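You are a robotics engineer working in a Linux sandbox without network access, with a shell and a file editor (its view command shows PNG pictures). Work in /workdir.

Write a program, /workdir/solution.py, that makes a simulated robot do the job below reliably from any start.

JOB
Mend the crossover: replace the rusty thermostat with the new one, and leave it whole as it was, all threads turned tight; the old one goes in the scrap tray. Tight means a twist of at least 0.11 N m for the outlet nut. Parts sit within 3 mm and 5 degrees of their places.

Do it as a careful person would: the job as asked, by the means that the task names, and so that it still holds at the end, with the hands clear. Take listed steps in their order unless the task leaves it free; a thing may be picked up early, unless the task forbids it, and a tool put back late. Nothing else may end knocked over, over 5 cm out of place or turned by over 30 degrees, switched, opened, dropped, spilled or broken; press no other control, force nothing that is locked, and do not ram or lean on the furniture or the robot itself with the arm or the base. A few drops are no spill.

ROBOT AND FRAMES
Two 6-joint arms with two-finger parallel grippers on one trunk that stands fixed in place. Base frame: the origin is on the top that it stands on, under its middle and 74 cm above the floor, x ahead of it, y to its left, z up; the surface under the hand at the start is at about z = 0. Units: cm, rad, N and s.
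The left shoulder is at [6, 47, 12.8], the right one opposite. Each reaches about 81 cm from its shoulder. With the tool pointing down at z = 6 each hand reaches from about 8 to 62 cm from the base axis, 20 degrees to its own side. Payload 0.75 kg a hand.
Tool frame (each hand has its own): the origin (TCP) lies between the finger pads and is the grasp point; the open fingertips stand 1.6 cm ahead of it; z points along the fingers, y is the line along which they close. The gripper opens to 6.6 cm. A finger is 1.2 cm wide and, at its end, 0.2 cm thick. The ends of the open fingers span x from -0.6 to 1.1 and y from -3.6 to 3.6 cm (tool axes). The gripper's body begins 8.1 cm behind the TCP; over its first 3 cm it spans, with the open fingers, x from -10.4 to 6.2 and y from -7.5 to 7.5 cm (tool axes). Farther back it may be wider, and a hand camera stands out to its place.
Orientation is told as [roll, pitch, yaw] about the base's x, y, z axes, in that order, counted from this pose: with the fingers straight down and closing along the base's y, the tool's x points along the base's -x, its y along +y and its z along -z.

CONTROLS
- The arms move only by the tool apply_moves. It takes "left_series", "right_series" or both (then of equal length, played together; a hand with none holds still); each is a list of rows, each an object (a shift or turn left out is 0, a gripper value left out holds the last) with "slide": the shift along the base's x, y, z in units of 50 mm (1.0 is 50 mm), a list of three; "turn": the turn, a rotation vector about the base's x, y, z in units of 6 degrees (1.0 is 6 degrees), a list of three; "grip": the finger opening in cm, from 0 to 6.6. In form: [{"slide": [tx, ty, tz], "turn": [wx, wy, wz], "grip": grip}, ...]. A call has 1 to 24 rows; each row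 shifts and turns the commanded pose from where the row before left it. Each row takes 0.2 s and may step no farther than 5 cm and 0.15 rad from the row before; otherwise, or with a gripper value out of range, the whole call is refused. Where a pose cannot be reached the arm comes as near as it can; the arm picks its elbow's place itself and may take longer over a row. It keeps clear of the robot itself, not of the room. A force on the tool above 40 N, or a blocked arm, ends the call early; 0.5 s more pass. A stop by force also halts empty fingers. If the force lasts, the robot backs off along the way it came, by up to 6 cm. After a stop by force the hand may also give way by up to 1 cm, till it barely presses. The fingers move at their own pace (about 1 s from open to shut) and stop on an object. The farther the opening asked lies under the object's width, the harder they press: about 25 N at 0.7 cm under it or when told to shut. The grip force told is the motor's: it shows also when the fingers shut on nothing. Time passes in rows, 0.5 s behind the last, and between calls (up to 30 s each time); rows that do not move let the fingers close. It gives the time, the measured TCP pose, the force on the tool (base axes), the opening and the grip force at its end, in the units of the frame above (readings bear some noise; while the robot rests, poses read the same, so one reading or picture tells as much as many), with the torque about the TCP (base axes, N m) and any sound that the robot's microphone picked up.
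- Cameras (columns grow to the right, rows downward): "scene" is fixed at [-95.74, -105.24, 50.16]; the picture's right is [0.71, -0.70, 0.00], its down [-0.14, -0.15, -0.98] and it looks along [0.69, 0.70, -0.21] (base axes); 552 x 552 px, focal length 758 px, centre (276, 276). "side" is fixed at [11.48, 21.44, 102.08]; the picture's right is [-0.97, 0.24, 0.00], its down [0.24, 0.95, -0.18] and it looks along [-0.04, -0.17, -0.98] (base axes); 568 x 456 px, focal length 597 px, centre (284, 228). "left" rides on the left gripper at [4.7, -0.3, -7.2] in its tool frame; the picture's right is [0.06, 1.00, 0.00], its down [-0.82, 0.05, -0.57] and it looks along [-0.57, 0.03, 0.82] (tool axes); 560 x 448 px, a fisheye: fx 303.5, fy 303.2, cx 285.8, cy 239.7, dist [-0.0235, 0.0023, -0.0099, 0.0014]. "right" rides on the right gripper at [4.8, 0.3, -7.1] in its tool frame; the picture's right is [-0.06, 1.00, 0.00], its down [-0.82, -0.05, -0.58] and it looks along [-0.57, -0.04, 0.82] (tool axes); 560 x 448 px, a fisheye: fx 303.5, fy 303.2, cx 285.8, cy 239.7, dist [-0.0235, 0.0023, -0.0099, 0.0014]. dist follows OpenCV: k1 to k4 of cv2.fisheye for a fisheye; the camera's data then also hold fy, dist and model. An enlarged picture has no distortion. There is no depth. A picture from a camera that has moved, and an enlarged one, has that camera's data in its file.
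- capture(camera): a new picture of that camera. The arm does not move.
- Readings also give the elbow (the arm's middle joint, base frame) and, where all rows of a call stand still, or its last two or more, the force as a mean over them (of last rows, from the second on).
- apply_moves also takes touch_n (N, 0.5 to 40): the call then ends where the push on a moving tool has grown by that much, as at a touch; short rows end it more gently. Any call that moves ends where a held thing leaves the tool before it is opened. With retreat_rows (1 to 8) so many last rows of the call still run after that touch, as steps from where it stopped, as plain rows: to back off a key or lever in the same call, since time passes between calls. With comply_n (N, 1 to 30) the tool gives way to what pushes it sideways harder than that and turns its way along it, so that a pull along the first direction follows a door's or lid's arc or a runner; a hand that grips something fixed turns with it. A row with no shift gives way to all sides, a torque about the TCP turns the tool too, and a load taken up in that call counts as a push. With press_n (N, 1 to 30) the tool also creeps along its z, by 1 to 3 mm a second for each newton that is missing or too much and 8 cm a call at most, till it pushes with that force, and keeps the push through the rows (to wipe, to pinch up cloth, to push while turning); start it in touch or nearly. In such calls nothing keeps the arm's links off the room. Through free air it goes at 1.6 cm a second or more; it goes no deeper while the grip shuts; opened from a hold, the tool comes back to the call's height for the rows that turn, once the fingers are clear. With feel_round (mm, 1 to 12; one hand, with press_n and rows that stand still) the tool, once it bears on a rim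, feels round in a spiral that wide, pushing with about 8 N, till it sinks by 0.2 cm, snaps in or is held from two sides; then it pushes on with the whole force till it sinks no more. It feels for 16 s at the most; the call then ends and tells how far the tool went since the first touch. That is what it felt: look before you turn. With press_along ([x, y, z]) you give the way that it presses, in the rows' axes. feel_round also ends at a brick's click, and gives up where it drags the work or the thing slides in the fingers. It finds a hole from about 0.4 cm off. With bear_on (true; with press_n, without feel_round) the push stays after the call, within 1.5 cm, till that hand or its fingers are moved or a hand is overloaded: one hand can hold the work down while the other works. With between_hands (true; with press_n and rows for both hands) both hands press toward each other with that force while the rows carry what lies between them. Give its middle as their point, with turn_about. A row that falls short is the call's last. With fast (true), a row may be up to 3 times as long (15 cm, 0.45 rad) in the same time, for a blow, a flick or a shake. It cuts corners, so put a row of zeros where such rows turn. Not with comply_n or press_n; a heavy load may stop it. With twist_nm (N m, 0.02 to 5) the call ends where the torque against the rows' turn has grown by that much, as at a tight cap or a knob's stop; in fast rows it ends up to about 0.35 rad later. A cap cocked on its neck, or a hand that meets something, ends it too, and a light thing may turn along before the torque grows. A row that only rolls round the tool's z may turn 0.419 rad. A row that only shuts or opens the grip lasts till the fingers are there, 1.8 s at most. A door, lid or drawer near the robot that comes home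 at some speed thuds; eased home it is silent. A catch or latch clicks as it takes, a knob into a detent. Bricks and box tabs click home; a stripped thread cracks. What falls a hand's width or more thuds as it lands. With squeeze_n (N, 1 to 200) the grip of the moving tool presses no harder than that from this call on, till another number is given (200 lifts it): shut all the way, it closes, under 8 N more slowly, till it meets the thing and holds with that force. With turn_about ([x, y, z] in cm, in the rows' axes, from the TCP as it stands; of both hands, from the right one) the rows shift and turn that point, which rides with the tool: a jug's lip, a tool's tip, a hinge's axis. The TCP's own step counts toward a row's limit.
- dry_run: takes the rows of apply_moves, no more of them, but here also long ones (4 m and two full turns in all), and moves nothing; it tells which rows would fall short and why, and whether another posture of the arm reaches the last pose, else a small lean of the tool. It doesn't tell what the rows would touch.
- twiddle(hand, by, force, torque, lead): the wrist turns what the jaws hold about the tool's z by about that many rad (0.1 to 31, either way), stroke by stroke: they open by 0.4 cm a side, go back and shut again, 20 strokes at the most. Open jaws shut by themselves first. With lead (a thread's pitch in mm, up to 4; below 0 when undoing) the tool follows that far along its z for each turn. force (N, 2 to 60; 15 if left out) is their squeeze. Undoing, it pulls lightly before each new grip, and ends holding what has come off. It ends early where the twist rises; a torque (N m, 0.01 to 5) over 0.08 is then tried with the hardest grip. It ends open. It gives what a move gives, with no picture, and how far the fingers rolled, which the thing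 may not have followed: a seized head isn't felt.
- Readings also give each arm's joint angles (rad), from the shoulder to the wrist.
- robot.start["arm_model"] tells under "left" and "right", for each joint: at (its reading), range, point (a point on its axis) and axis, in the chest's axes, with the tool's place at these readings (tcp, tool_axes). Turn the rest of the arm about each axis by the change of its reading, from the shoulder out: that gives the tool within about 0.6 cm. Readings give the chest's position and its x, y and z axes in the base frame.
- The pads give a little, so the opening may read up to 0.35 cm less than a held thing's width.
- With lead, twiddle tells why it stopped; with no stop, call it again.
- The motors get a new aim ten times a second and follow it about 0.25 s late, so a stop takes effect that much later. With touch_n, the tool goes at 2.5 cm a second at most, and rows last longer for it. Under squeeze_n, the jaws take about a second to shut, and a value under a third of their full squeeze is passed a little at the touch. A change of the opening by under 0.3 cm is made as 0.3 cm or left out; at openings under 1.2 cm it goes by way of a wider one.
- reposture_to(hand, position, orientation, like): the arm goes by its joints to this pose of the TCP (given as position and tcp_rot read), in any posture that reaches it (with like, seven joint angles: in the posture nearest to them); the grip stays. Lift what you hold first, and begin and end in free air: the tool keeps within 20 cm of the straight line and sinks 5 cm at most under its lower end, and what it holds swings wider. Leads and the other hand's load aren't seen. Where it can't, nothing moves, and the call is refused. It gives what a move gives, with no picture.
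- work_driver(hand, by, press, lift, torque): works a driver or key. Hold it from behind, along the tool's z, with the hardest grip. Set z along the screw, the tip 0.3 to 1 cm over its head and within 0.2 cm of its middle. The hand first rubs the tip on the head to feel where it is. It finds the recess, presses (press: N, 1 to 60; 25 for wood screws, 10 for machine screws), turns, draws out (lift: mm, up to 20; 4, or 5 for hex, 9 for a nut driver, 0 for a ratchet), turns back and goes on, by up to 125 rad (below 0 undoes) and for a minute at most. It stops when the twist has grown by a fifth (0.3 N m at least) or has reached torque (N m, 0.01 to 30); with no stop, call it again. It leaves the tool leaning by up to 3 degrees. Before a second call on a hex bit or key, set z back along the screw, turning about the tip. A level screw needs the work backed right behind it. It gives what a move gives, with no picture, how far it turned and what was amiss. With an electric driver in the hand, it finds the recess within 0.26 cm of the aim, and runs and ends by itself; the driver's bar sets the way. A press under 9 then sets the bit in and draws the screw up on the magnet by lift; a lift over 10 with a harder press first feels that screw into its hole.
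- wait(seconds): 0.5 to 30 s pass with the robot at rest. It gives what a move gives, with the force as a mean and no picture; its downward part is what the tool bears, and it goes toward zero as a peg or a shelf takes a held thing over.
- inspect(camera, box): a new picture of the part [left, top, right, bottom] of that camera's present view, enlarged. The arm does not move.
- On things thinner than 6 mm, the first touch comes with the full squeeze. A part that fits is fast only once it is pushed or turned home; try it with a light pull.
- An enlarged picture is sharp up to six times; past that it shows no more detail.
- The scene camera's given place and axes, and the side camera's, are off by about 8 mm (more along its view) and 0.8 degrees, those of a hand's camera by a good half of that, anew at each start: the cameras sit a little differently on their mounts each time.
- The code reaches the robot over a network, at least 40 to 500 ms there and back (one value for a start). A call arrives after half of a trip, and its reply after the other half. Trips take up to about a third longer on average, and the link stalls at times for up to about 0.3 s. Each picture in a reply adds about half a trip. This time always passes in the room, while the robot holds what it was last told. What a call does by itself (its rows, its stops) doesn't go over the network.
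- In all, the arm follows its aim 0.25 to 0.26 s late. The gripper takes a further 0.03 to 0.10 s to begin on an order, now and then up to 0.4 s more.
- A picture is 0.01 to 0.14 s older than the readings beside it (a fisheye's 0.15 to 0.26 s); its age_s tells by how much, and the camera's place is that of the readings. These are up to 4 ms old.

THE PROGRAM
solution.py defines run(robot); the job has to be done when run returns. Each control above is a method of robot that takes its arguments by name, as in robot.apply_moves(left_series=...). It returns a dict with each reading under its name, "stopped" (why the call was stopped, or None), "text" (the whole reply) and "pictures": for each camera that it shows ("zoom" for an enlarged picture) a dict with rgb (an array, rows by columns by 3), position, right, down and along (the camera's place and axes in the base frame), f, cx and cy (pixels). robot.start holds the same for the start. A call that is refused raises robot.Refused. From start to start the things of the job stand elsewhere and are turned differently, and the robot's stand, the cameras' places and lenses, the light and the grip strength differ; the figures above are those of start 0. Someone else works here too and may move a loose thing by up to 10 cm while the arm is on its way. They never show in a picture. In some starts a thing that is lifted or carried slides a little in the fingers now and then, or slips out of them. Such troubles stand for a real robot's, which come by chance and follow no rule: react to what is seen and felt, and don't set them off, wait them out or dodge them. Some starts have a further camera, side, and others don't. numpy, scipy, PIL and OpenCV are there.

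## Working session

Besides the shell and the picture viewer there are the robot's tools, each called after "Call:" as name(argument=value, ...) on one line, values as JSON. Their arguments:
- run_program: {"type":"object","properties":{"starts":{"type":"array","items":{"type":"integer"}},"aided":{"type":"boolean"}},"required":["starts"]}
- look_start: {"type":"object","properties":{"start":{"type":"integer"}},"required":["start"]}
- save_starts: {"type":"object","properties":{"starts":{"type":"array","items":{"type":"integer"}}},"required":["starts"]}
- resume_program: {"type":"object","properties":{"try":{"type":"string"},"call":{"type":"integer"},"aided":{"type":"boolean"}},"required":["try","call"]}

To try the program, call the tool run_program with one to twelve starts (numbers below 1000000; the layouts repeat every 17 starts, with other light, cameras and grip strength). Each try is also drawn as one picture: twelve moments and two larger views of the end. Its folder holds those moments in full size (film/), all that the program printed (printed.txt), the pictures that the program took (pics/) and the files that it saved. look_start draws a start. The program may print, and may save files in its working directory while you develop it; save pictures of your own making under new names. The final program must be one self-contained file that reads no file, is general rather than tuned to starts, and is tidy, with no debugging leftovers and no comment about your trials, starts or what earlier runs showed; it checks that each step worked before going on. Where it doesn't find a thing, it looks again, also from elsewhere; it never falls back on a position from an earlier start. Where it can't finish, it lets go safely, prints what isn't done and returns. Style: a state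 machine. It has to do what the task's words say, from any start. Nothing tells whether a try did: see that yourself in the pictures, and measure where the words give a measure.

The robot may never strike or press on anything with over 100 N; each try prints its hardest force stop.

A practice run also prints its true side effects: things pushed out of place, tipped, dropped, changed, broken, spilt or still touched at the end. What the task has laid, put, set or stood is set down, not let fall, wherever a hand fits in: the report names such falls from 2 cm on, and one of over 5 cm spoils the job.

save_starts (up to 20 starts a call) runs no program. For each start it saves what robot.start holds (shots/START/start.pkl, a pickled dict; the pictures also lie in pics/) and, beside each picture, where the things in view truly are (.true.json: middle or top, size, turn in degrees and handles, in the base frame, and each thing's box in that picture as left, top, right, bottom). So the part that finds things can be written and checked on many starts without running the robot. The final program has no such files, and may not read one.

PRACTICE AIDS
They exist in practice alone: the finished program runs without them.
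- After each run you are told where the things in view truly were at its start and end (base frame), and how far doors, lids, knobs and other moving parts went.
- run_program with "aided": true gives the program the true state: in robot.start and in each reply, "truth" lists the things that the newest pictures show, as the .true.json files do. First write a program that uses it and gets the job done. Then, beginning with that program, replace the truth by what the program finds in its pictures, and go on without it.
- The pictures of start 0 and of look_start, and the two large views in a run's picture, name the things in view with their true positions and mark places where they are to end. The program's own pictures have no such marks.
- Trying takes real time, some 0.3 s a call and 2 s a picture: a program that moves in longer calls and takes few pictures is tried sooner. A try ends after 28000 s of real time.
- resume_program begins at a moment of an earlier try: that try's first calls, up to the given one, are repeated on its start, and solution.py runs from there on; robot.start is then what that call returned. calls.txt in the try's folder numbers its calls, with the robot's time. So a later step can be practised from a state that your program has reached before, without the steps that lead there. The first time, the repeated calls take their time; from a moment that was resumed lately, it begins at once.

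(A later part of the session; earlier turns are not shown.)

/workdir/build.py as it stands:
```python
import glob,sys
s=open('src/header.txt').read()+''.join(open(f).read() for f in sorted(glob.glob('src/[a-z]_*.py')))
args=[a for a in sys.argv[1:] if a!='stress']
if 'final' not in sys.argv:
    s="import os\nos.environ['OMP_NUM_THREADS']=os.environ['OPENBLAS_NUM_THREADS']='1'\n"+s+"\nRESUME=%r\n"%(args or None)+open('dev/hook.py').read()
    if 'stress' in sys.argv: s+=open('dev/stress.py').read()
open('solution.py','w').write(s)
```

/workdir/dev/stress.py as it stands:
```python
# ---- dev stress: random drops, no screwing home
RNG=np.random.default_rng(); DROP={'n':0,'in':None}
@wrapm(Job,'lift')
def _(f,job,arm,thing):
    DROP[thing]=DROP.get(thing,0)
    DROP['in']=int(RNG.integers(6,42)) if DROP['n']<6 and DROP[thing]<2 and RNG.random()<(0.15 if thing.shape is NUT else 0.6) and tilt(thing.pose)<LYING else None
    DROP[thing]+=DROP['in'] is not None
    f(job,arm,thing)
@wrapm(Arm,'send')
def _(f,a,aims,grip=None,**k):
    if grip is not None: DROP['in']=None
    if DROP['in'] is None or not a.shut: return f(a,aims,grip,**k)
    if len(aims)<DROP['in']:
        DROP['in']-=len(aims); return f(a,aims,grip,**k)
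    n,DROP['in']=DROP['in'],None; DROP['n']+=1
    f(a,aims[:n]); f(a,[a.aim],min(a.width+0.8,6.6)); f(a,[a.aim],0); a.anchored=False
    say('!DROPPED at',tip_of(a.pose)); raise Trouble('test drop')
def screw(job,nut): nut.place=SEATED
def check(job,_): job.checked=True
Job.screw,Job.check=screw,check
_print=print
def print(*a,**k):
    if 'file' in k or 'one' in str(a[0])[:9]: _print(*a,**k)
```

```bash
cd /workdir && for r in 052_start324 050_start309; do echo == $r; grep -v ' loc \|align\|sink' runs/$r/dev.txt | sed 's/  */ /g' | awk '/# fit outlet nut/{on=1} on' | awk '$3=="roll"{ if($4!=-10 || $10>0.11) printf "R%s/%s/%s/%s ",$4,$6,$8,$10; else printf "."; next} $3=="grip"{printf "G%s%s ",$4,$5; next} $3=="see"{match($0,/\| T.*/); printf "<%s %s> ",$5,substr($0,RSTART+4); next} {printf "\n%s %s ",$1,$4}' | cut -c1-520; echo; done
```

```text
== 052_start324

[393 fit <held (5.6 0.3 10.9) y-120 t0> <held (5.4 0.1 10.1) y-120 t0> <held (5.6 0.0 9.1) y-120 t0> R-240/1.22/0.62/0.02 
[408 screw <threaded (5.6 0.0 9.0) y0 t0> <threaded (5.6 0.0 9.0) y0 t0> Gr1.2 R-240/1.20/0.24/0.01 Gr1.2 R-240/1.20/0.46/0.02 Gr1.2 R-240/1.20/0.87/0.02 Gr1.2 R-240/1.20/0.46/-0.02 Gr1.2 R-240/1.20/0.64/-0.02 Gr1.2 R-240/1.20/0.35/0.00 Gr1.2 R-240/1.20/0.47/0.06 Gr1.2 ..................R-10/1.20/0.71/0.13 .R-10/1.20/0.83/0.14 .R-10/1.20/0.84/0.15 .Gr1.22 R-10/1.22/1.54/0.30 <threaded (5.6 0.0 8.3) y-126 t0> 
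[497 take <loose (-14.6 -20.2 -0.0) y122 t0> <loose (-14.6 -20.2 -0.0) y122 t0> Gl1.2 <held (-14.5 -20.1 2.4) y122 t0> 
[509 fit <held (-5.6 -0.0 10.8) y0 t0> <held (-5.6 -0.1 10.2) y-1 t1> <held (-5.6 -0.0 9.1) y0 t0> R-240/1.20/0.57/-0.02 
[525 screw <threaded (-5.6 -0.0 9.0) y119 t0> <threaded (-5.6 -0.0 9.0) y119 t0> Gl1.2 R-240/1.20/0.71/0.03 Gl1.2 R-240/1.20/0.31/0.04 Gl1.2 R-240/1.20/0.88/0.08 Gl1.2 R-240/1.20/0.59/-0.01 Gl1.2 R-240/1.20/0.77/0.08 Gl1.2 R-240/1.20/0.82/0.04 Gl1.2 R-240/1.20/0.71/0.04 Gl1.2 ........................Gl1.2 .R-10/1.20/1.18/0.14 R-10/1.22/1.67/0.35 <threaded (-5.6 -0.0 8.3) y-25 t0> 
[614 check 
[614 screw <seated (5.6 0.0 8.3) y-126 t0> <seated (5.6 0.0 8.3) y-126 t0> Gr1.2 R-10/1.23/1.50/0.30 <seated (5.6 0.0 8.3) y-129 t0> 
[627 screw <seated (-5.6 -0.0 8.3) y-25 t0> <seated (-5.6 -0.0 8.3) y-25 t0> Gl1.2 R-10/1.24/1.42/0.34 <seated (-5.6 -0.0 8.3) y-27 t0> <seated (-0.1 0.6 7.0) y0 t0> <scrapped (-28.9 -3.6 0.4) y2 t0> 
[650 recover 
[651 recover 
[653 END 

== 050_start309

[432 fit <held (5.6 0.2 10.7) y0 t4> <held (5.7 0.1 10.1) y0 t5> <held (5.5 0.2 9.2) y0 t4> R-240/1.22/0.80/0.01 
[446 Trouble('the 
[446 fit <held (5.5 0.2 10.7) y0 t1> <held (5.5 -0.0 10.0) y0 t1> <held (5.6 -0.0 9.1) y0 t0> R-240/1.22/0.73/0.02 
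[465 screw <threaded (5.6 -0.0 9.0) y119 t0> <threaded (5.6 -0.0 9.0) y119 t0> Gr1.22 R-240/1.22/0.69/0.01 Gr1.22 R-240/1.22/0.63/0.01 Gr1.22 R-240/1.22/0.68/0.02 Gr1.22 R-240/1.22/1.03/0.05 Gr1.22 R-240/1.22/0.51/0.05 Gr1.22 R-240/1.22/0.69/0.00 Gr1.22 R-240/1.22/0.80/0.06 Gr1.22 ........................Gr1.22 R-10/1.22/1.53/0.29 <threaded (5.6 -0.0 8.3) y-4 t0> 
[548 take <loose (-11.9 13.1 0.0) y-90 t0> <loose (-11.9 13.1 0.0) y-90 t0> Gl1.22 <held (-11.8 13.3 2.4) y-90 t0> 
[564 fit <held (-5.7 -0.2 11.6) y60 t1> <held (-5.7 0.0 10.0) y59 t0> <held (-5.6 0.0 9.0) y59 t0> R-240/1.22/0.59/0.00 
[578 screw <threaded (-5.6 0.0 9.0) y179 t0> <threaded (-5.6 0.0 9.0) y179 t0> Gl1.22 R-240/1.22/0.82/0.05 Gl1.22 R-240/1.22/0.53/0.05 Gl1.22 R-240/1.22/0.31/-0.03 Gl1.22 R-240/1.22/0.42/0.04 Gl1.22 R-240/1.22/0.59/-0.01 Gl1.22 R-240/1.22/0.59/0.00 Gl1.22 R-240/1.22/0.59/-0.03 Gl1.22 ........................Gl1.22 .R-10/1.22/0.61/0.16 R-10/1.22/1.32/0.30 <threaded (-5.6 0.0 8.3) y35 t0> 
[672 check 
[672 screw <seated (5.6 -0.0 8.3) y-4 t0> <seated (5.6 -0.0 8.3) y-4 t0> Gr1.22 R-10/1.25/1.00/0.24 R-10/1.31/1.21/0.19 <seated (5.6 -0.0 8.3) y-6 t0> 
[686 screw <seated (-5.6 0.0 8.3) y35 t0> <seated (-5.6 0.0 8.3) y35 t0> Gl1.22 R-10/1.28/1.22/0.25 R-10/1.34/1.31/0.22 <seated (-5.6 0.0 8.3) y34 t0> <seated (-0.0 0.6 7.0) y0 t0> <scrapped (-28.8 -3.4 0.4) y1 t0> 
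[710 recover 
[711 recover 
[713 END 
```

```bash
cd /workdir && python3 build.py final && wc solution.py && awk 'length>120' solution.py | wc -l && python3 -c "import solution; print(solution.run)" && grep -n "open(\|pickle\|imwrite\|truth\|hook\|start [0-9]" solution.py | head; ls
```

```text
 2024 12365 99614 solution.py
0
<function run at 0x7f11db775080>
__pycache__
build.py
dev
mont.py
pics
runs
shots
solution.py
src
start0
v
```

```bash
cd /workdir && cat src/header.txt && cat src/g_job.py
```

```text
"""Replaces the rusty thermostat of a coolant crossover.

The nuts, the outlet and the seal ring come off and are set on bare bench, the rusty thermostat goes in the scrap
tray, and the new one, the ring, the outlet and the nuts go back on. Everything is found by fitting the parts'
shapes to pictures from the hands' cameras. Lengths are in cm.
"""


# ---------------------------------------------------------------- the job

# Poses of the left hand in the base frame, mirrored for the right: the tips' x, y and z, then yaw and pitch in degrees.
HOME = (25, 36, 26, -120, 0)
LOOKOUTS = [(17, 9, 27, 0, 15), (22, 24, 28, -90, 10), (26, 24, 28, -140, 10)]
MORE_LOOKOUTS = [(26, 17, 26, -30, 10), (12, 24, 28, -60, 10), (34, 36, 28, 0, 20)]
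NUT_SQUEEZE = 33    # N
TIGHT = 0.19        # N m over the wrist's own friction: well over what the job asks
EMPTY = 0.24        # cm: jaws that shut closer than this hold nothing
TRIES = 15          # for each state and thing


class Job:
    """A state machine: what is known of the bench decides the next state, so a step that fails is simply met again."""

    def __init__(self, robot):
        self.robot = robot
        self.arms = [Arm(robot, "left"), Arm(robot, "right")]
        self.bench = Bench()
        self.plan = Planner(self.bench, self.arms)
        self.surveyed, self.checked, self.away = False, False, set()
        self.tries = Counter()

    def run(self):
        while True:
            state, thing = self.next_state()
            if state is None:
                return self.finish("Done: the new thermostat is in, both nuts are tight, the old one is in the tray.")
            self.tries[state, thing] += 1
            if self.tries[state, thing] > TRIES:
                return self.finish("Not done: " + "; ".join(self.left_to_do()) + ".")
            try:
                state(thing)
            except Exception as trouble:
                print("%s: %s" % (state.__name__, trouble))

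    def next_state(self):
        bench = self.bench
        for arm in self.arms:
            if not arm.anchored or arm.shut and (arm.width < EMPTY or not bench.in_hand(arm)):
                return self.recover, arm
        if not self.surveyed:
            return self.survey, None
        if bench.lost():
            return self.search, bench.lost()[0]
        due, stack = self.due(), bench.stack
        if due is None:
            return None if self.checked else self.check, None
        self.checked = False
        over = [thing for thing in stack[stack.index(due) + 1:] + bench.nuts if thing.mounted] if due in stack else []
        for thing in bench.things:
            if thing.place == HELD:
                ready = thing is due and not over and thing.holds_well()
                if not ready or self.plan.goal(thing, self.goals(thing)) is None:
                    return self.park, thing
                return self.scrap if thing is bench.old else self.fit, thing
        thing = over[-1] if over else due
        if thing.place == PERCHED:
            return self.restart, thing
        if thing in bench.nuts and thing.place in (SEATED, THREADED, ASKEW):
            return self.screw if thing is due and thing.place == THREADED else self.unscrew, thing
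        return self.take, thing

    def due(self):
        """The first thing that is not yet where it has to end."""
        return next((thing for thing in self.bench.stack + self.bench.nuts if not self.is_done(thing)), None)

    def is_done(self, thing):
        return thing.place == (SCRAPPED if thing is self.bench.old else SEATED)

    def goals(self, thing):
        if thing is self.bench.old:
            return [pose(self.bench.tray_floor()) @ spin(k * 45 * DEG) for k in range(8)]
        return thing.alike(thing.seat)

    def left_to_do(self):
        notes = ["the %s is still %s" % (thing.name, thing.place)
                 for thing in self.bench.stack + self.bench.nuts if not self.is_done(thing)]
        return notes or ["the mended crossover could not be checked"]

    # ---- states

    def survey(self, _):
        """Finds the crossover, learns from it how the arms truly stand, and finds what else is on the bench."""
        bench, shots = self.bench, []
        for arm in self.arms:
            self.go_home(arm)
        for arm in self.arms:
            self.away.add(arm)
            for lookout in LOOKOUTS + MORE_LOOKOUTS:
                if not arm.oriented:
                    arm.follow([arm.solve(arm.station(*lookout))])
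                    arm.orient(arm.look(), bench.parts(bench.outlet))
            if not arm.oriented:
                raise Trouble("the crossover was not found")
            for lookout in LOOKOUTS:
                arm.follow([arm.solve(arm.station(*lookout))])
                shots.append(self.look(arm))
            self.go_home(arm)
        guess = nudged(self.arms[0].base, between(self.arms[0].base, self.arms[1].base) / 2)
        fit = measure(MAST, guess, [1, 1, 0.5, 0.001, 0.001, 0.02], shots, bench.others(bench.mast))
        bench.mast.pose, bench.mast.place = fit.pose if fit.match > 0.4 else guess, LOOSE
        bench.chart_free(shots)
        for thing in (bench.leaflet, bench.tray, bench.holder, bench.new):
            bench.find(thing, shots)
        bench.chart_free(shots)
        self.surveyed = True

    def search(self, thing):
        """Follows up a lead to a lost thing, from two sides. When no lead is left, it looks all over the bench."""
        if thing.leads:
            (spot, afar), thing.leads = thing.leads[0], thing.leads[1:]
            height = (16 if afar or norm(spot[:2]) < 15 else 9) + 0.6 * thing.radius
            shots = [self.look_from(arm, T) for arm, T in self.plan.viewpoints(spot, height)]
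            found = self.bench.find(thing, shots, spot, height + 3, fallen=thing.seat is not None, leads=int(afar))
        else:
            shots = [self.look_from(arm, arm.station(*lookout))
                     for arm in self.arms for lookout in LOOKOUTS + MORE_LOOKOUTS]
            found = self.bench.find(thing, shots)
        if not found:
            raise Trouble("the %s was not found" % thing.name)
        self.tries[self.search, thing] = 0

    def take(self, thing):
        """Grips and lifts a thing. A nut that is met by its flange is gripped again, higher up."""
        onward = thing is self.due() and tilt(thing.pose) < LYING
        try:
            arm, grasp, width, gap = self.plan.grasp(thing, self.goals(thing) if onward else ())
        except Trouble:
            thing.lose()
            raise
        self.close_in(arm, thing, lambda: thing.squared() @ grasp, gap)
        arm.settle(thing.squared() @ grasp)
        arm.grip(0)
        if thing in self.bench.nuts and width == thing.width and arm.width > width + 0.15:
            arm.grip(gap)
            arm.settle(raised(arm.pose, 0.4))
            arm.grip(0)
        if arm.width < EMPTY or width and abs(arm.width - width) > 0.3 + 0.05 * width:
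            thing.lose()
            raise Trouble("the jaws did not close on the " + thing.name)
        self.lift(arm, thing)

    def park(self, thing):
        for _ in range(3):
            goal = self.plan.parking(thing)
            self.travel(thing.arm, raised(goal, HOVER) @ inv(thing.held))
            shot = self.watch(thing)
            if not thing.made_out or self.bench.is_bare(goal[:3, 3], thing, shot):
                return self.set_down(thing, goal, LOOSE)
        raise Trouble("the spots for the %s were taken" % thing.name)

    def scrap(self, thing):
        goal = self.plan.goal(thing, self.goals(thing))
        for height, slack in ((CRUISE_Z, 1.2), (HOVER, 0.4)):
            self.travel(thing.arm, raised(goal, height) @ inv(thing.held))
            self.confirm(self.bench.tray, self.watch(thing), slack)
            goal[:3, 3] = self.bench.tray_floor()
        self.set_down(thing, goal, SCRAPPED)

    def fit(self, thing):
        """Lowers the held thing into its place; a nut is also started on its thread."""
        arm, is_nut = thing.arm, thing in self.bench.nuts
        if is_nut:
            _, first, span = self.plan.strokes(thing, [arm])
            goal = pose(thing.seat[:3, 3]) @ spin(heading(hand_at((0, 0, 0), first + span) @ thing.held))
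        else:
            goal = self.plan.goal(thing, self.goals(thing))
        self.travel(arm, raised(goal, thing.clear + 1.5) @ inv(thing.held))
        self.check_hold(thing)
        for _ in range(6):
            arm.move(raised(goal, thing.mouth + 0.7) @ inv(thing.held), pace=0.4)
            self.check_hold(thing)
            if self.offer(thing, goal):
                break
        else:
            raise Trouble("the %s does not go into its place" % thing.name)
        if is_nut:
            return self.start_thread(thing, span)
        if thing.mouth > 1:
            arm.move(raised(arm.pose, -thing.off_seat()[1] - 0.3), pace=0.2)
        self.let_go(thing, ASKEW)
        if thing.is_snug() or thing.is_in_place() and self.tries[self.fit, thing] > 2:
            thing.place = SEATED

    def restart(self, nut):
        """A nut that was found on its stud's end may stick there if turned back, so it is first turned in a little."""
        arm, first, span = self.take_stand(nut, 1)
        self.seize(arm, nut, first + span)
        nut.taken_by(arm)
        self.start_thread(nut, span)

    def unscrew(self, nut):
        arm, first, span = self.take_stand(nut, 0)
        nut.place = THREADED if nut.place == SEATED else nut.place
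        while nut.turns < THREAD_TURNS + 3:
            first = self.seize(arm, nut, first)
            self.turn(arm, nut, span)
            if nut.turns > THREAD_TURNS - 0.7 and self.comes_up(arm):
                return self.lift(arm, nut)
            arm.grip(nut.gap)
            arm.roll(-span)
        nut.turns = THREAD_TURNS - 1
        raise Trouble("the nut does not come off")

    def screw(self, nut):
        arm, first, span = self.take_stand(nut, 1)
        last = first + span
        while nut.turns > -3:
            last = self.seize(arm, nut, last)
            tight = self.tighten(arm, nut, span)
            arm.grip(nut.gap)
            if tight:
                arm.move(raised(arm.pose, 2), pace=0.5)
                self.confirm(nut, self.look(arm), 0.2)
                home = nut.is_snug() or nut.is_in_place()
                nut.place, nut.turns = (SEATED, 0.0) if home else (ASKEW, max(nut.turns, 0.0))
                return
            arm.roll(span)
        nut.turns = 1.0
        raise Trouble("the nut does not get tight")

    def check(self, _):
        """Tries each nut once more, and looks at the outlet and at the scrap."""
        bench = self.bench
        for nut in bench.nuts:
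            self.screw(nut)
        for thing in (bench.outlet, bench.old):
            arm, T = self.plan.viewpoints(thing.middle, 18)[0]
            shot = self.look_from(arm, T)
            self.confirm(thing, shot, 0.3 if thing.mounted else 1.0)
            if thing.mounted and not thing.is_in_place():
                thing.place = ASKEW
        self.checked = True

    def finish(self, report):
        """Sets down what is still held, on bare bench or else right where it is, takes the hands clear and reports."""
        for arm in self.arms:
            for attempt in range(4):
                try:
                    self.recover(arm)
                    thing = self.bench.in_hand(arm)
                    if thing and attempt < 2:
                        self.park(thing)
                    elif thing:
                        arm.touch_down(40)
                        self.let_go(thing, LOOSE)
                    self.go_home(arm)
                    break
                except Exception as trouble:
                    print("finish: %s" % trouble)
        print(report)

    def recover(self, arm):
        """After any stop the arm gets a known command, and jaws that hold nothing on purpose open."""
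        if not arm.anchored:
            arm.rest()
            arm.anchor()
        thing = self.bench.in_hand(arm)
        if thing and arm.width < EMPTY:
            thing.pose = arm.pose @ thing.held
            thing.lose(slipped=True)
        if arm.shut and not self.bench.in_hand(arm):
            arm.grip(min(arm.width + 1, OPEN))
        self.tries[self.recover, arm] = 0

    # ---- going and looking

    def go_home(self, arm):
        home = arm.station(*HOME)
        arm.follow(sum(self.plan.route(arm, home, arm.width), []) if self.surveyed else [arm.solve(home)])
        self.away.discard(arm)

    def travel(self, arm, target, width=None):
        """Only one arm works at a time: the other goes home first. The jaws take their new width high up."""
        for other in self.away - {arm}:
            self.go_home(other)
        self.away.add(arm)
        same_width = width is None or abs(width - arm.width) < 0.25
        step = between(arm.pose, target)
        if same_width and norm(step[:2]) < 1.5 and norm(step[3:]) < 0.2:
            return arm.move(target)
        up, onward = self.plan.route(arm, target, arm.width if same_width else width)
        if same_width:
            return arm.follow(up + onward)
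        if up:
            arm.follow(up)
        arm.grip(width)
        arm.follow(onward)

    def look(self, arm):
        """A picture, by which the arm first corrects where it thinks it is."""
        view, outlet = arm.look(), self.bench.outlet
        if outlet.place == SEATED and outlet.pose is outlet.seat:
            arm.locate(view, [(CROSSOVER, HERE), (OUTLET, outlet.seat)], self.bench.parts(outlet))
        else:
            arm.locate(view, [(CROSSOVER, HERE)], self.bench.parts())
        return arm.shot(view)

    def look_from(self, arm, T):
        self.travel(arm, T, None if self.bench.in_hand(arm) else OPEN)
        return self.look(arm)

    def confirm(self, thing, shot, slack):
        """Measures a thing where it should be. One that isn't there may just lie otherwise than was thought."""
        if not self.bench.see(thing, shot, slack):
            was_loose = thing.place == LOOSE
            thing.lose()
            if was_loose and thing.seat is not None:
                self.bench.find(thing, [shot], thing.middle, 3, fallen=True, leads=0)
            raise Trouble("the %s is not where it was" % thing.name)

    def watch(self, thing):
        """Measures how the held thing lies in the hand, and with that where it is."""
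        arm = thing.arm
        shot = self.look(arm)
        thing.pose = arm.pose @ thing.held
        thing.made_out = any(self.bench.see(thing, shot, slack) for slack in (0.2, 0.6, 1.4))
        thing.held = inv(arm.pose) @ thing.pose
        return shot

    def check_hold(self, thing):
        shot = self.watch(thing)
        if not thing.holds_well():
            raise Trouble("the %s has slid in the fingers" % thing.name)
        return shot

    # ---- handling

    def close_in(self, arm, thing, grasp, gap):
        """Comes down over the hand's pose grasp(), measuring the thing twice on the way."""
        self.travel(arm, raised(grasp(), HOVER), gap)
        self.confirm(thing, self.look(arm), 0.2 if thing.place == SEATED else 0.8)
        top = apply(thing.pose, thing.shape[1].points)[:, 2].max()
        arm.move(raised(grasp(), max(top + 0.7 - tip_of(grasp())[2], 1.4)), pace=0.5)
        self.confirm(thing, self.look(arm), 0.2)

    def lift(self, arm, thing):
        rise = thing.clear + 1.2 if thing.mounted else 2.5
        thing.taken_by(arm)
        arm.move(raised(arm.pose, rise), pace=0.3)
        self.watch(thing)

    def set_down(self, thing, goal, place):
        arm = thing.arm
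        if thing.made_out:
            arm.move(raised(goal, 1.7) @ inv(thing.held), pace=0.5)
            arm.move(raised(goal, -0.1) @ inv(thing.held), pace=0.2)
        arm.touch_down(4 if thing.made_out else 20)
        self.let_go(thing, place)

    def let_go(self, thing, place):
        """Opens the hand, draws it up and measures where the thing has stayed."""
        arm = thing.arm
        arm.ease()
        thing.pose, thing.place = arm.pose @ thing.held, place
        arm.grip(min(arm.width + thing.gap - thing.width, OPEN))
        arm.move(raised(arm.pose, 3.2), pace=0.4)
        self.confirm(thing, self.look(arm), 0.6 if place == LOOSE and thing.topples() else 0.3)

    def offer(self, thing, goal):
        """Centres the held thing just over its place and lets it down. Returns whether it went in."""
        arm = thing.arm
        turn = wrap(heading(goal) - heading(arm.pose @ thing.held))
        if abs(turn) * thing.radius > 0.06 and thing is not self.bench.ring:
            arm.twist(turn)
        lead = thing.shape[0].middle * Z
        arm.align(apply(thing.held, lead), apply(goal, lead))
        wanted = max(thing.mouth - 0.5, 0)
        depth = apply(arm.pose @ thing.held, lead)[2] - apply(goal, lead)[2] - wanted
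        if thing in self.bench.nuts:
            arm.bear_down(depth)
            return self.is_on_stud(thing)
        arm.sink(depth + 0.2)
        if thing is self.bench.new:
            arm.wiggle(0.4, 0.35)
        self.check_hold(thing)
        aside, above, _, _ = thing.off_seat()
        return aside < thing.snug and above < wanted + 0.42

    # ---- nuts

    def take_stand(self, nut, end):
        """Brings the open jaws over the nut, at the first (0) or the last (1) yaw of their strokes."""
        arm, first, span = self.plan.strokes(nut, self.arms)
        self.close_in(arm, nut, lambda: self.on_flats(nut, first + end * span), nut.gap)
        return arm, heading(self.on_flats(nut, first)[:3, :3] @ DOWN), span

    @staticmethod
    def on_flats(nut, yaw):
        return hand_at(nut.on_stud + NUT_GRIP_Z * Z, yaw + wrap(heading(nut.pose) - yaw, 60 * DEG))

    def seize(self, arm, nut, yaw):
        """Shuts the jaws on two flats of the nut; their width tells if they met its corners or its flange."""
        for _ in range(3):
            target = self.on_flats(nut, yaw)
            arm.settle(target)
            arm.grip(0, NUT_SQUEEZE)
            width = arm.width
            if abs(width - nut.width) < 0.12:
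                return heading(target[:3, :3] @ DOWN)
            arm.grip(nut.gap)
            arm.move(raised(target, 1.6), pace=0.5)
            self.confirm(nut, self.look(arm), 0.3)
        raise Trouble("the jaws do not get the nut's flats")

    @staticmethod
    def turn(arm, nut, angle):
        arm.roll(angle)
        nut.turns += angle / (2 * np.pi)
        nut.pose = pose(nut.on_stud) @ spin(heading(nut.pose) + angle)

    @staticmethod
    def comes_up(arm):
        """Light pulls on the gripped nut for as long as it gives. One that doesn't come right up is let back down."""
        height = tip_of(arm.pose)[2]
        for least in (0.08, 0.2, 0.35, 0.55):
            arm.sink(-0.8)
            rise = tip_of(arm.pose)[2] - height
            if not least < rise < 0.55:
                break
        if 0.12 < rise < 0.55:
            arm.sink(rise)
        return rise >= 0.55

    def is_on_stud(self, nut):
        """Whether the nut is centred on the stud's end, or caught on it.

        Bearing on that end, it shows its true height, and so its true distance from the camera.
        """
        eye = self.watch(nut).camera[:3, 3]
        sight = nut.pose[:3, 3] - eye
        error = (STUD_Z - 0.12 - nut.pose[2, 3]) / sight[2]
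        if nut.made_out and abs(error) < 0.04:
            nut.pose, nut.nearer = pose(error * sight) @ nut.pose, float(np.clip(nut.nearer + error, 0.96, 1.005))
            nut.held = inv(nut.arm.pose) @ nut.pose
            if nut.off_seat()[0] < nut.snug:
                return True
        return nut.off_seat()[0] < 0.35 and not self.comes_up(nut.arm)

    def start_thread(self, nut, span):
        arm = nut.arm
        nut.turns = THREAD_TURNS
        self.turn(arm, nut, -span)
        if self.comes_up(arm):
            raise Trouble("the nut has not caught its thread")
        arm.ease()
        nut.place = THREADED
        arm.grip(nut.gap)

    def tighten(self, arm, nut, span):
        """One stroke home, in small steps once the nut is nearly down. Returns whether it got tight.

        A tight nut takes more torque than the wrist's own friction, and at last pries the jaws apart.
        """
        step = span if nut.turns - span / (2 * np.pi) > 0.6 else 10 * DEG
        width = arm.width
        for _ in range(round(span / step)):
            self.turn(arm, nut, -step)
            if arm.torque - np.median(arm.idle_torques) > TIGHT or arm.width - width > 0.065:
                return True
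            if arm.width < width - 0.1:
                raise Trouble("the jaws slide off the nut")
            arm.idle_torques.append(arm.torque)
        return False


def run(robot):
    Job(robot).run()
```

Call:
run_program(starts=[400,401,402,403,404,405])

```text
start 400: the program ran to its end; ended at 1136 s after 626 calls; force stops 0; side effects: none; picture: runs/053_start400/film.png
truly, at the start (base frame, cm): new thermostat middle [26.4, 31.9, 1.6], turned -158.0 degrees; water outlet middle [14.4, -1.1, 10.6], turned 98.0 degrees; outlet nut middle [15.7, -6.6, 8.1], turned 98.0 degrees; outlet nut middle [14.2, 4.5, 8.1], turned 98.0 degrees; scrap top [22.4, -29.3, -0.4], turned 98.0 degrees; scrap tray middle [22.4, -29.3, 0.9], turned 98.0 degrees; thermostat holder middle [15.7, 26.3, 0.8], turned 98.0 degrees
truly, at the end (base frame, cm): new thermostat middle [15.0, -1.1, 5.8], turned -83.0 degrees; water outlet middle [14.3, -1.2, 10.6], turned 98.0 degrees; outlet nut middle [15.7, -6.6, 8.1], turned 132.0 degrees; outlet nut middle [14.2, 4.5, 8.1], turned -47.0 degrees; rusty thermostat middle [22.4, -29.3, 2.0], turned 97.0 degrees; scrap top [22.4, -29.3, -0.4], turned 98.0 degrees; scrap tray middle [22.4, -29.3, 0.9], turned 98.0 degrees; thermostat holder middle [15.7, 26.3, 0.8], turned 98.0 degrees
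Done: the new thermostat is in, both nuts are tight, the old one is in the tray.

start 401: the program ran to its end; ended at 1389 s after 656 calls; force stops 0; side effects: none; picture: runs/053_start401/film.png
truly, at the start (base frame, cm): new thermostat middle [25.6, -23.3, 2.1], turned -132.0 degrees; water outlet middle [19.9, -0.6, 11.1], turned -86.0 degrees; outlet nut middle [19.0, 4.9, 8.6], turned -86.0 degrees; outlet nut middle [19.7, -6.2, 8.6], turned -86.0 degrees; scrap top [14.0, 28.1, 0.1], turned -86.0 degrees; thermostat leaflet middle [45.4, -1.9, 13.0], turned -77.0 degrees; thermostat holder middle [16.6, -27.9, 1.3], turned -86.0 degrees; scrap tray middle [14.0, 28.1, 1.4], turned -86.0 degrees
truly, at the end (base frame, cm): new thermostat middle [19.4, -0.7, 6.3], turned -87.0 degrees; water outlet middle [20.0, -0.6, 11.1], turned -87.0 degrees; outlet nut middle [19.0, 4.9, 8.6], turned 22.0 degrees; outlet nut middle [19.7, -6.2, 8.6], turned 143.0 degrees; rusty thermostat middle [14.1, 28.0, 2.5], turned -86.0 degrees; scrap top [14.0, 28.0, 0.1], turned -86.0 degrees; thermostat holder middle [16.6, -27.9, 1.3], turned -86.0 degrees; scrap tray middle [14.0, 28.0, 1.4], turned -86.0 degrees; thermostat leaflet middle [45.4, -1.9, 13.0], turned -77.0 degrees
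Done: the new thermostat is in, both nuts are tight, the old one is in the tray.

start 402: the program ran to its end; ended at 1221 s after 676 calls; force stops 0; side effects: none; picture: runs/053_start402/film.png
truly, at the start (base frame, cm): new thermostat middle [26.4, -23.5, 2.4], turned 15.0 degrees; water outlet middle [18.5, -2.2, 11.3], turned -84.0 degrees; outlet nut middle [17.4, 3.4, 8.8], turned -84.0 degrees; outlet nut middle [18.4, -7.8, 8.8], turned -84.0 degrees; scrap top [11.6, 26.3, 0.4], turned -84.0 degrees; thermostat leaflet middle [40.6, 3.5, 13.2], turned -78.0 degrees; thermostat holder middle [16.0, -29.5, 1.6], turned -84.0 degrees; scrap tray middle [11.6, 26.3, 1.7], turned -84.0 degrees
truly, at the end (base frame, cm): new thermostat middle [17.9, -2.2, 6.6], turned 95.0 degrees; water outlet middle [18.5, -2.1, 11.3], turned -85.0 degrees; outlet nut middle [17.4, 3.4, 8.8], turned 147.0 degrees; outlet nut middle [18.4, -7.8, 8.8], turned -111.0 degrees; rusty thermostat middle [11.8, 26.2, 2.8], turned -84.0 degrees; scrap top [11.6, 26.3, 0.4], turned -84.0 degrees; thermostat holder middle [16.0, -29.5, 1.6], turned -84.0 degrees; scrap tray middle [11.6, 26.3, 1.7], turned -84.0 degrees; thermostat leaflet middle [40.6, 3.5, 13.2], turned -78.0 degrees
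Done: the new thermostat is in, both nuts are tight, the old one is in the tray.

start 403: the program ran to its end; ended at 1497 s after 754 calls; force stops 1, the hardest at 40 N; side effects: none; picture: runs/053_start403/film.png
truly, at the start (base frame, cm): new thermostat middle [25.1, -28.7, 1.4], turned 50.0 degrees; water outlet middle [20.1, -3.9, 10.4], turned -94.0 degrees; outlet nut middle [19.9, 1.8, 7.9], turned -94.0 degrees; outlet nut middle [19.1, -9.4, 7.9], turned -94.0 degrees; scrap top [18.1, 25.4, -0.6], turned -94.0 degrees; thermostat leaflet middle [46.2, 1.4, 12.3], turned -75.0 degrees; thermostat holder middle [13.1, -30.4, 0.6], turned -94.0 degrees; scrap tray middle [18.1, 25.4, 0.7], turned -94.0 degrees
truly, at the end (base frame, cm): new thermostat middle [19.6, -3.8, 5.6], turned 85.0 degrees; water outlet middle [20.1, -3.9, 10.4], turned -94.0 degrees; outlet nut middle [19.9, 1.8, 7.9], turned 15.0 degrees; outlet nut middle [19.1, -9.4, 7.9], turned 78.0 degrees; rusty thermostat middle [18.1, 25.4, 1.8], turned -92.0 degrees; scrap top [18.1, 25.4, -0.6], turned -94.0 degrees; thermostat holder middle [13.1, -30.4, 0.6], turned -94.0 degrees; scrap tray middle [18.1, 25.4, 0.7], turned -94.0 degrees
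take: stopped in row 8 (left hand): the held thing left the tool; the commanded pose is now the measured one
fit: stopped in row 19 (right hand): the held thing left the tool; the commanded pose is now the measured one
take: the water outlet is not where it was
Done: the new thermostat is in, both nuts are tight, the old one is in the tray.

start 404: the program ran to its end; ended at 1158 s after 641 calls; force stops 0; side effects: none; picture: runs/053_start404/film.png
truly, at the start (base frame, cm): new thermostat middle [3.5, -11.5, 1.9], turned -92.0 degrees; water outlet middle [17.1, -2.7, 10.8], turned -84.0 degrees; outlet nut middle [15.9, 2.8, 8.3], turned -84.0 degrees; outlet nut middle [17.1, -8.3, 8.3], turned -84.0 degrees; scrap top [10.1, 25.7, -0.1], turned -84.0 degrees; thermostat leaflet middle [44.3, -9.5, 12.7], turned -96.0 degrees; thermostat holder middle [14.8, -30.1, 1.1], turned -84.0 degrees; scrap tray middle [10.1, 25.7, 1.2], turned -84.0 degrees
truly, at the end (base frame, cm): new thermostat middle [16.5, -2.7, 6.1], turned -83.0 degrees; water outlet middle [17.1, -2.7, 10.8], turned -84.0 degrees; outlet nut middle [15.9, 2.8, 8.3], turned 25.0 degrees; outlet nut middle [17.1, -8.3, 8.3], turned 147.0 degrees; rusty thermostat middle [10.2, 25.7, 2.3], turned -83.0 degrees; scrap top [10.1, 25.7, -0.1], turned -84.0 degrees; thermostat holder middle [14.8, -30.1, 1.1], turned -84.0 degrees; scrap tray middle [10.1, 25.7, 1.2], turned -84.0 degrees; thermostat leaflet middle [44.3, -9.5, 12.7], turned -96.0 degrees
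Done: the new thermostat is in, both nuts are tight, the old one is in the tray.

start 405: the program ran to its end; ended at 1108 s after 623 calls; force stops 0; side effects: none; picture: runs/053_start405/film.png
truly, at the start (base frame, cm): new thermostat middle [30.1, 19.2, 2.3], turned -130.0 degrees; water outlet middle [16.6, 8.4, 11.2], turned 83.0 degrees; outlet nut middle [16.5, 2.8, 8.7], turned 83.0 degrees; outlet nut middle [17.8, 13.9, 8.7], turned 83.0 degrees; scrap top [17.2, -20.8, 0.3], turned 83.0 degrees; thermostat holder middle [24.7, 34.7, 1.5], turned 83.0 degrees; scrap tray middle [17.2, -20.8, 1.6], turned 83.0 degrees
truly, at the end (base frame, cm): new thermostat middle [17.2, 8.3, 6.5], turned -96.0 degrees; water outlet middle [16.6, 8.4, 11.2], turned 83.0 degrees; outlet nut middle [16.5, 2.8, 8.7], turned -103.0 degrees; outlet nut middle [17.8, 13.9, 8.7], turned -44.0 degrees; rusty thermostat middle [17.4, -20.7, 2.7], turned 83.0 degrees; scrap top [17.2, -20.8, 0.3], turned 83.0 degrees; thermostat holder middle [24.7, 34.7, 1.5], turned 83.0 degrees; scrap tray middle [17.2, -20.8, 1.6], turned 83.0 degrees
Done: the new thermostat is in, both nuts are tight, the old one is in the tray.
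```

```bash
cd /workdir && ls runs/053_start400 && head -c 1500 runs/053_start400/calls.txt && echo ... && tail -60 runs/053_start400/calls.txt | cut -c1-200; cat dev/hook.py; cat dev/tr.sh
```

```text
calls.txt
film
film.png
pics
printed.txt
solution.py
1 1.1 s wait
2 1.9 s reposture_to
3 3.0 s wait
4 3.8 s reposture_to
5 8.1 s apply_moves
6 12.3 s apply_moves
7 16.7 s apply_moves
8 17.1 s capture
9 21.3 s apply_moves
10 21.7 s capture
11 22.8 s reposture_to
12 26.4 s apply_moves
13 26.8 s capture
14 29.6 s apply_moves
15 30.0 s capture
16 32.8 s apply_moves
17 37.1 s apply_moves
18 37.5 s capture
19 41.3 s apply_moves
20 41.7 s capture
21 45.4 s apply_moves
22 45.8 s capture
23 46.9 s reposture_to
24 49.5 s apply_moves
25 50.0 s capture
26 52.7 s apply_moves
27 70.7 s apply_moves
28 76.1 s apply_moves
29 80.5 s apply_moves
30 81.0 s capture
31 82.1 s reposture_to
32 83.9 s apply_moves
33 84.3 s capture
34 86.5 s apply_moves
35 87.5 s apply_moves
36 90.3 s apply_moves
37 91.3 s apply_moves
38 94.1 s apply_moves
39 95.5 s apply_moves
40 96.6 s apply_moves
41 99.4 s apply_moves
42 100.4 s apply_moves
43 103.3 s apply_moves
44 104.1 s reposture_to
45 105.5 s apply_moves
46 106.6 s apply_moves
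47 109.4 s apply_moves
48 110.4 s apply_moves
49 113.3 s apply_moves
50 114.7 s apply_moves
51 115.7 s apply_moves
52 118.5 s apply_moves
53 119.5 s apply_moves
54 122.3 s apply_moves
55 123.2 s reposture_to
56 125.0 s apply_moves
57 126.8 s apply_moves
58 128.8 s apply_moves
59 130.1 s apply_moves
60 132.9 s apply_moves
61 133.9 s apply_moves
62 136.7 s apply_moves
63 137.5 s reposture_to
64 138.9 s apply_moves
65 140.6 s apply_moves
66 141.6 s apply_moves
67 144.4 s apply_moves
68 145.4 s apply_moves
69 148.2 s apply_moves
70 149.4 s app...
567 1032.4 s apply_moves
568 1033.3 s apply_moves
569 1034.2 s apply_moves
570 1035.0 s apply_moves
571 1035.8 s apply_moves
572 1036.6 s apply_moves
573 1037.4 s apply_moves
574 1038.3 s apply_moves
575 1039.1 s apply_moves
576 1040.0 s apply_moves
577 1040.8 s apply_moves
578 1041.7 s apply_moves
579 1042.7 s apply_moves
580 1045.6 s apply_moves
581 1046.5 s reposture_to
582 1047.7 s apply_moves
583 1048.7 s apply_moves
584 1049.5 s apply_moves
585 1050.3 s apply_moves
586 1051.2 s apply_moves
587 1052.2 s apply_moves
588 1053.8 s apply_moves
589 1054.2 s capture
590 1060.2 s apply_moves
591 1065.8 s apply_moves
592 1070.2 s apply_moves
593 1070.5 s capture
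594 1071.6 s reposture_to
595 1073.5 s apply_moves
596 1073.9 s capture
597 1076.2 s apply_moves
598 1077.2 s apply_moves
599 1078.1 s apply_moves
600 1079.1 s apply_moves
601 1080.7 s apply_moves
602 1081.1 s capture
603 1087.1 s apply_moves
604 1091.3 s apply_moves
605 1096.2 s apply_moves
606 1096.6 s capture
607 1097.7 s reposture_to
608 1099.5 s apply_moves
609 1099.9 s capture
610 1102.0 s apply_moves
611 1103.0 s apply_moves
612 1103.8 s apply_moves
613 1105.7 s apply_moves
614 1107.3 s apply_moves
615 1107.7 s capture
616 1110.6 s apply_moves
617 1112.2 s apply_moves
618 1117.6 s apply_moves
619 1121.8 s apply_moves
620 1122.2 s capture
621 1124.0 s reposture_to
622 1127.6 s apply_moves
623 1128.0 s capture
624 1129.1 s reposture_to
625 1130.8 s apply_moves
626 1136.0 s apply_moves
# ---- dev logging
import pickle,io,traceback,json
np.set_printoptions(precision=2,suppress=True,linewidth=200); cv2.setNumThreads(1)
class Rec:
    def __init__(s,robot,first=0):
        s.r=robot; s.start=robot.start; s.Refused=robot.Refused; s.n=first; s.out=open('dev.txt','w'); s.last=dict(robot.start); s.truth=robot.start.get('truth'); s.W=None
    def __getattr__(s,name):
        def f(**k):
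            r=getattr(s.r,name)(**k); s.n+=name!='dry_run'; s.last.update(r)
            if r.get('truth'): s.truth=r['truth']
            if r['stopped']: say('!STOP',name,r['stopped'])
            for line in r['text'].split('\n'):
                if name not in('capture','inspect') and not line.startswith(('t:','left_','right_','chest','stops so','left joints','right joints')) and not (r['stopped'] and r['stopped'][:20] in line): say('!TEXT',line)
            return r
        return f
def say(*a): print('[%d %.0f]'%(REC.n,REC.last.get('t',0)),*a,file=REC.out,flush=True)
def Pt(T): return 'none' if T is None else '%s y%.0f t%s'%(T[:3,3].round(2),heading(T)/DEG,(T[:2,2]*57.3).round(1) if tilt(T)<.5 else round(tilt(T)/DEG))
def tru(thing):
    if REC.W is None or not REC.truth: return ''
    c=[t for t in REC.truth if thing.name[:9] in t['name'] and 'centre' in t]
    if not c or thing.pose is None: return ''
    t=min(c,key=lambda t:norm(apply(inv(REC.W),t['centre'])-thing.pose[:3,3])); p=apply(inv(REC.W),t['centre'])
    return '| T (%.1f %.1f %.1f) y%.0f t%s'%(p[0],p[1],t['foot_top_z'][0]-REC.W[2,3],wrap(t['yaw']*DEG-heading(REC.W))/DEG,t.get('tilt'))
def wrapm(cls,name):
    def deco(g):
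        f=getattr(cls,name)
        def h(*a,**k): return g(f,*a,**k)
        h.__name__=name; setattr(cls,name,h)
    return deco
LAST={}; SHORT={eval(k):k.lower() for k in "PERCHED SEATED THREADED ASKEW ASTRAY HELD LOOSE SCRAPPED LOST".split()}
_measure=measure
def measure(*a,**k):
    LAST['fit']=f=_measure(*a,**k); return f
def draw(fit,name,k=2):
    ms=fit.marks(500*len(fit.sights))
    if not ms: return
    m=ms[-1]; im=cv2.resize(m.view.rgb[:,:,::-1].astype(np.uint8),None,fx=k,fy=k,interpolation=cv2.INTER_CUBIC); d,c=m.edges(2)
    for p,g in zip(m.pixels,(np.abs(d)<1.2)&(c>.3)): cv2.circle(im,tuple(np.round(((p+.5)*k-.5)*8).astype(int)),5,(0,255,0) if g else (255,0,255),-1,cv2.LINE_AA,3)
    c=((m.pixels.min(0)+m.pixels.max(0))/2*k).astype(int); r=int(max(np.ptp(m.pixels,axis=0).max()*k*.65,110))
    os.makedirs('o',exist_ok=True); cv2.imwrite('o/%04d_%s.jpg'%(REC.n,name),im[max(c[1]-r,0):c[1]+r,max(c[0]-r,0):c[0]+r])
@wrapm(View,'__init__')
def _(f,v,*p): f(v,*p); v.picture=p
View.__reduce__=lambda v:(View,v.picture)
class Pk(pickle.Pickler):
    def persistent_id(s,o):
        if isinstance(o,Rec): return 'REC'
        if isinstance(o,type) and globals().get(o.__name__) is o: return o.__name__
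        if type(o) is list:
            for k in ('NUT','RING','OUTLET','TRAY','HOLDER','LEAFLET','MAST','CROSSOVER','RUSTY','SHINY'):
                if globals().get(k) is o: return k
            for k in (-1,1):
                if FINGERS[k] is o: return 'FINGERS[%d]'%k
class Un(pickle.Unpickler):
    def persistent_load(s,k): return eval(k)
def dump(o,name):
    os.makedirs('s',exist_ok=True)
    with open('s/%04d_%s.pkl'%(REC.n,name),'wb') as f: Pk(f).dump(o)
@wrapm(Bench,'see')
def _(f,b,thing,shots,slack,*a):
    if SAVE: dump((b,thing,shots,slack),'see')
    ok=f(b,thing,shots,slack,*a); fit=LAST['fit']; draw(fit,thing.name[:3])
    say('   see' if ok else '!  UNSEEN',thing.name[:5],SHORT[thing.place],Pt(thing.pose if ok else fit.pose),'m%.2f l%.2f'%(fit.match,fit.likeness),('H%s'%(inv(thing.arm.pose@TIP)@thing.pose)[:3,3] if thing.place==HELD else ''),tru(thing)); return ok
@wrapm(Bench,'find')
def _(f,b,thing,shots,*a,**k):
    a=a+tuple(k.values())
    if len(shots)!=6 or thing is b.new: dump((b,thing,shots,a),'find')
    t=time.process_time(); ok=f(b,thing,shots,*a); say('   find',thing.name[:5],ok,Pt(thing.pose) if ok else [l[0].round() for l in thing.leads],'%.0fs'%(time.process_time()-t),tru(thing)); return ok
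@wrapm(Arm,'locate')
def _(f,a,*k):
    P=a.pose; ok=f(a,*k); d=between(P@TIP,a.pose@TIP); say('      loc',a.name[0],int(ok),'tip',tip_of(a.pose),'d',d[:3],(d[3:]/DEG).round(1)); return ok
@wrapm(Arm,'grip')
def _(f,a,*k):
    f(a,*k)
    if k[0]==0: say('     grip',a.name[0],a.width,REC.last[a.name+'_grasp_force'],'tip',tip_of(a.pose))
@wrapm(Arm,'roll')
def _(f,a,*k):
    f(a,*k)
    if a.shut: say('      roll %.0f w %.2f lag %.2f tq %.2f'%(k[0]/DEG,a.width,abs(a.aim[5]-a.q[5])/DEG,a.torque),tip_of(a.pose))
@wrapm(Arm,'sink')
def _(f,a,d):
    p=tip_of(a.pose); F=np.array(REC.last[a.name+'_contact_force']); f(a,d); say('      sink %.2f'%d,tip_of(a.pose)-p,'F',F.round().astype(int),np.round(REC.last[a.name+'_contact_force']).astype(int))
@wrapm(Arm,'shift')
def _(f,a,j,ax,p,g):
    q=a.q; t=np.linalg.lstsq(a.levers(p)[np.ix_(ax,j)],(g-apply(a.pose,p))[ax],rcond=0.05)[0]; f(a,j,ax,p,g)
    print(json.dumps(dict(n=REC.n,arm=a.name,j=j,t=(t/DEG).round(3).tolist(),got=((a.q-q)/DEG).round(3).tolist(),q=q.round(3).tolist(),shut=a.shut)),file=open('shift.txt','a'))
@wrapm(Arm,'anchor')
def _(f,a):
    p=tip_of(a.pose); f(a)
    if norm(tip_of(a.pose)-p)>0.15: say('!anchor moved',tip_of(a.pose)-p)
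@wrapm(Arm,'align')
def _(f,a,p,g,*k):
    n=REC.n; f(a,p,g,*k); say('      align',REC.n-n,(apply(a.pose,p)-g))
@wrapm(Job,'next_state')
def _(f,job): dump((job,REC.W),'job'); return f(job)
for _n in 'survey search take park scrap fit restart unscrew screw check recover'.split():
    @wrapm(Job,_n)
    def _(f,job,thing):
        say('#',f.__name__,getattr(thing,'name',''),job.tries[getattr(job,f.__name__),thing],'cpu %.0f'%time.process_time())
        try: f(job,thing)
        except Exception as e: say('!TROUBLE',repr(e)[:300],[x.name for x in traceback.extract_tb(e.__traceback__) if len(x.name)>1]); raise
SAVE=True
def run(robot):
    global REC
    if RESUME:
        REC=Rec(robot,int(RESUME[1])); job,REC.W=Un(open('/workdir/runs/%s/s/%04d_job.pkl'%(RESUME[0],REC.n),'rb')).load(); job.tries=Counter()
        for a in job.arms: a.__dict__.setdefault('casts',[])
        for t,u in zip(sorted(job.bench.things,key=lambda t:t.name),sorted(Bench().things,key=lambda t:t.name)):
            for k,v in vars(u).items():
                if k not in ('place','pose','arm','held','turns','seat','leads'): setattr(t,k,v)
    else:
        REC=Rec(robot); job=Job(REC)
        if REC.truth:
            n=[t for t in REC.truth if t['name']=='outlet nut']; c=np.mean([t['centre'] for t in n],0); REC.W=pose([c[0],c[1],np.mean(n[0]['foot_top_z'])-8.85],rot(Z*n[0]['yaw']*DEG))
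    if RESUME and len(RESUME)>2: exec(open(RESUME[2]).read(),dict(globals(),job=job))
    else: job.run()
    say('# END cpu %.0f'%time.process_time())
#!/bin/bash
# tr.sh RUN [FROM TO]: troubles and finds
grep 'TROUBLE\|DROPPED\| find \|END' /workdir/runs/$1/dev.txt | grep -v 'test drop\|find leaf\|find scrap\|find holde' | sed 's/^\[\([0-9]*\) [0-9]*\] */\1 /; s/  */ /g; s/!TROUBLE Trouble//; s/(the readings.*one.)//; s/; the commanded.*one.)//; s/the force on the tool passed its limit at//; s/array//g' | tr -d "'" | awk -v a=${2:-0} -v b=${3:-99999} '$1>=a && $1<=b' | cut -c1-130
```

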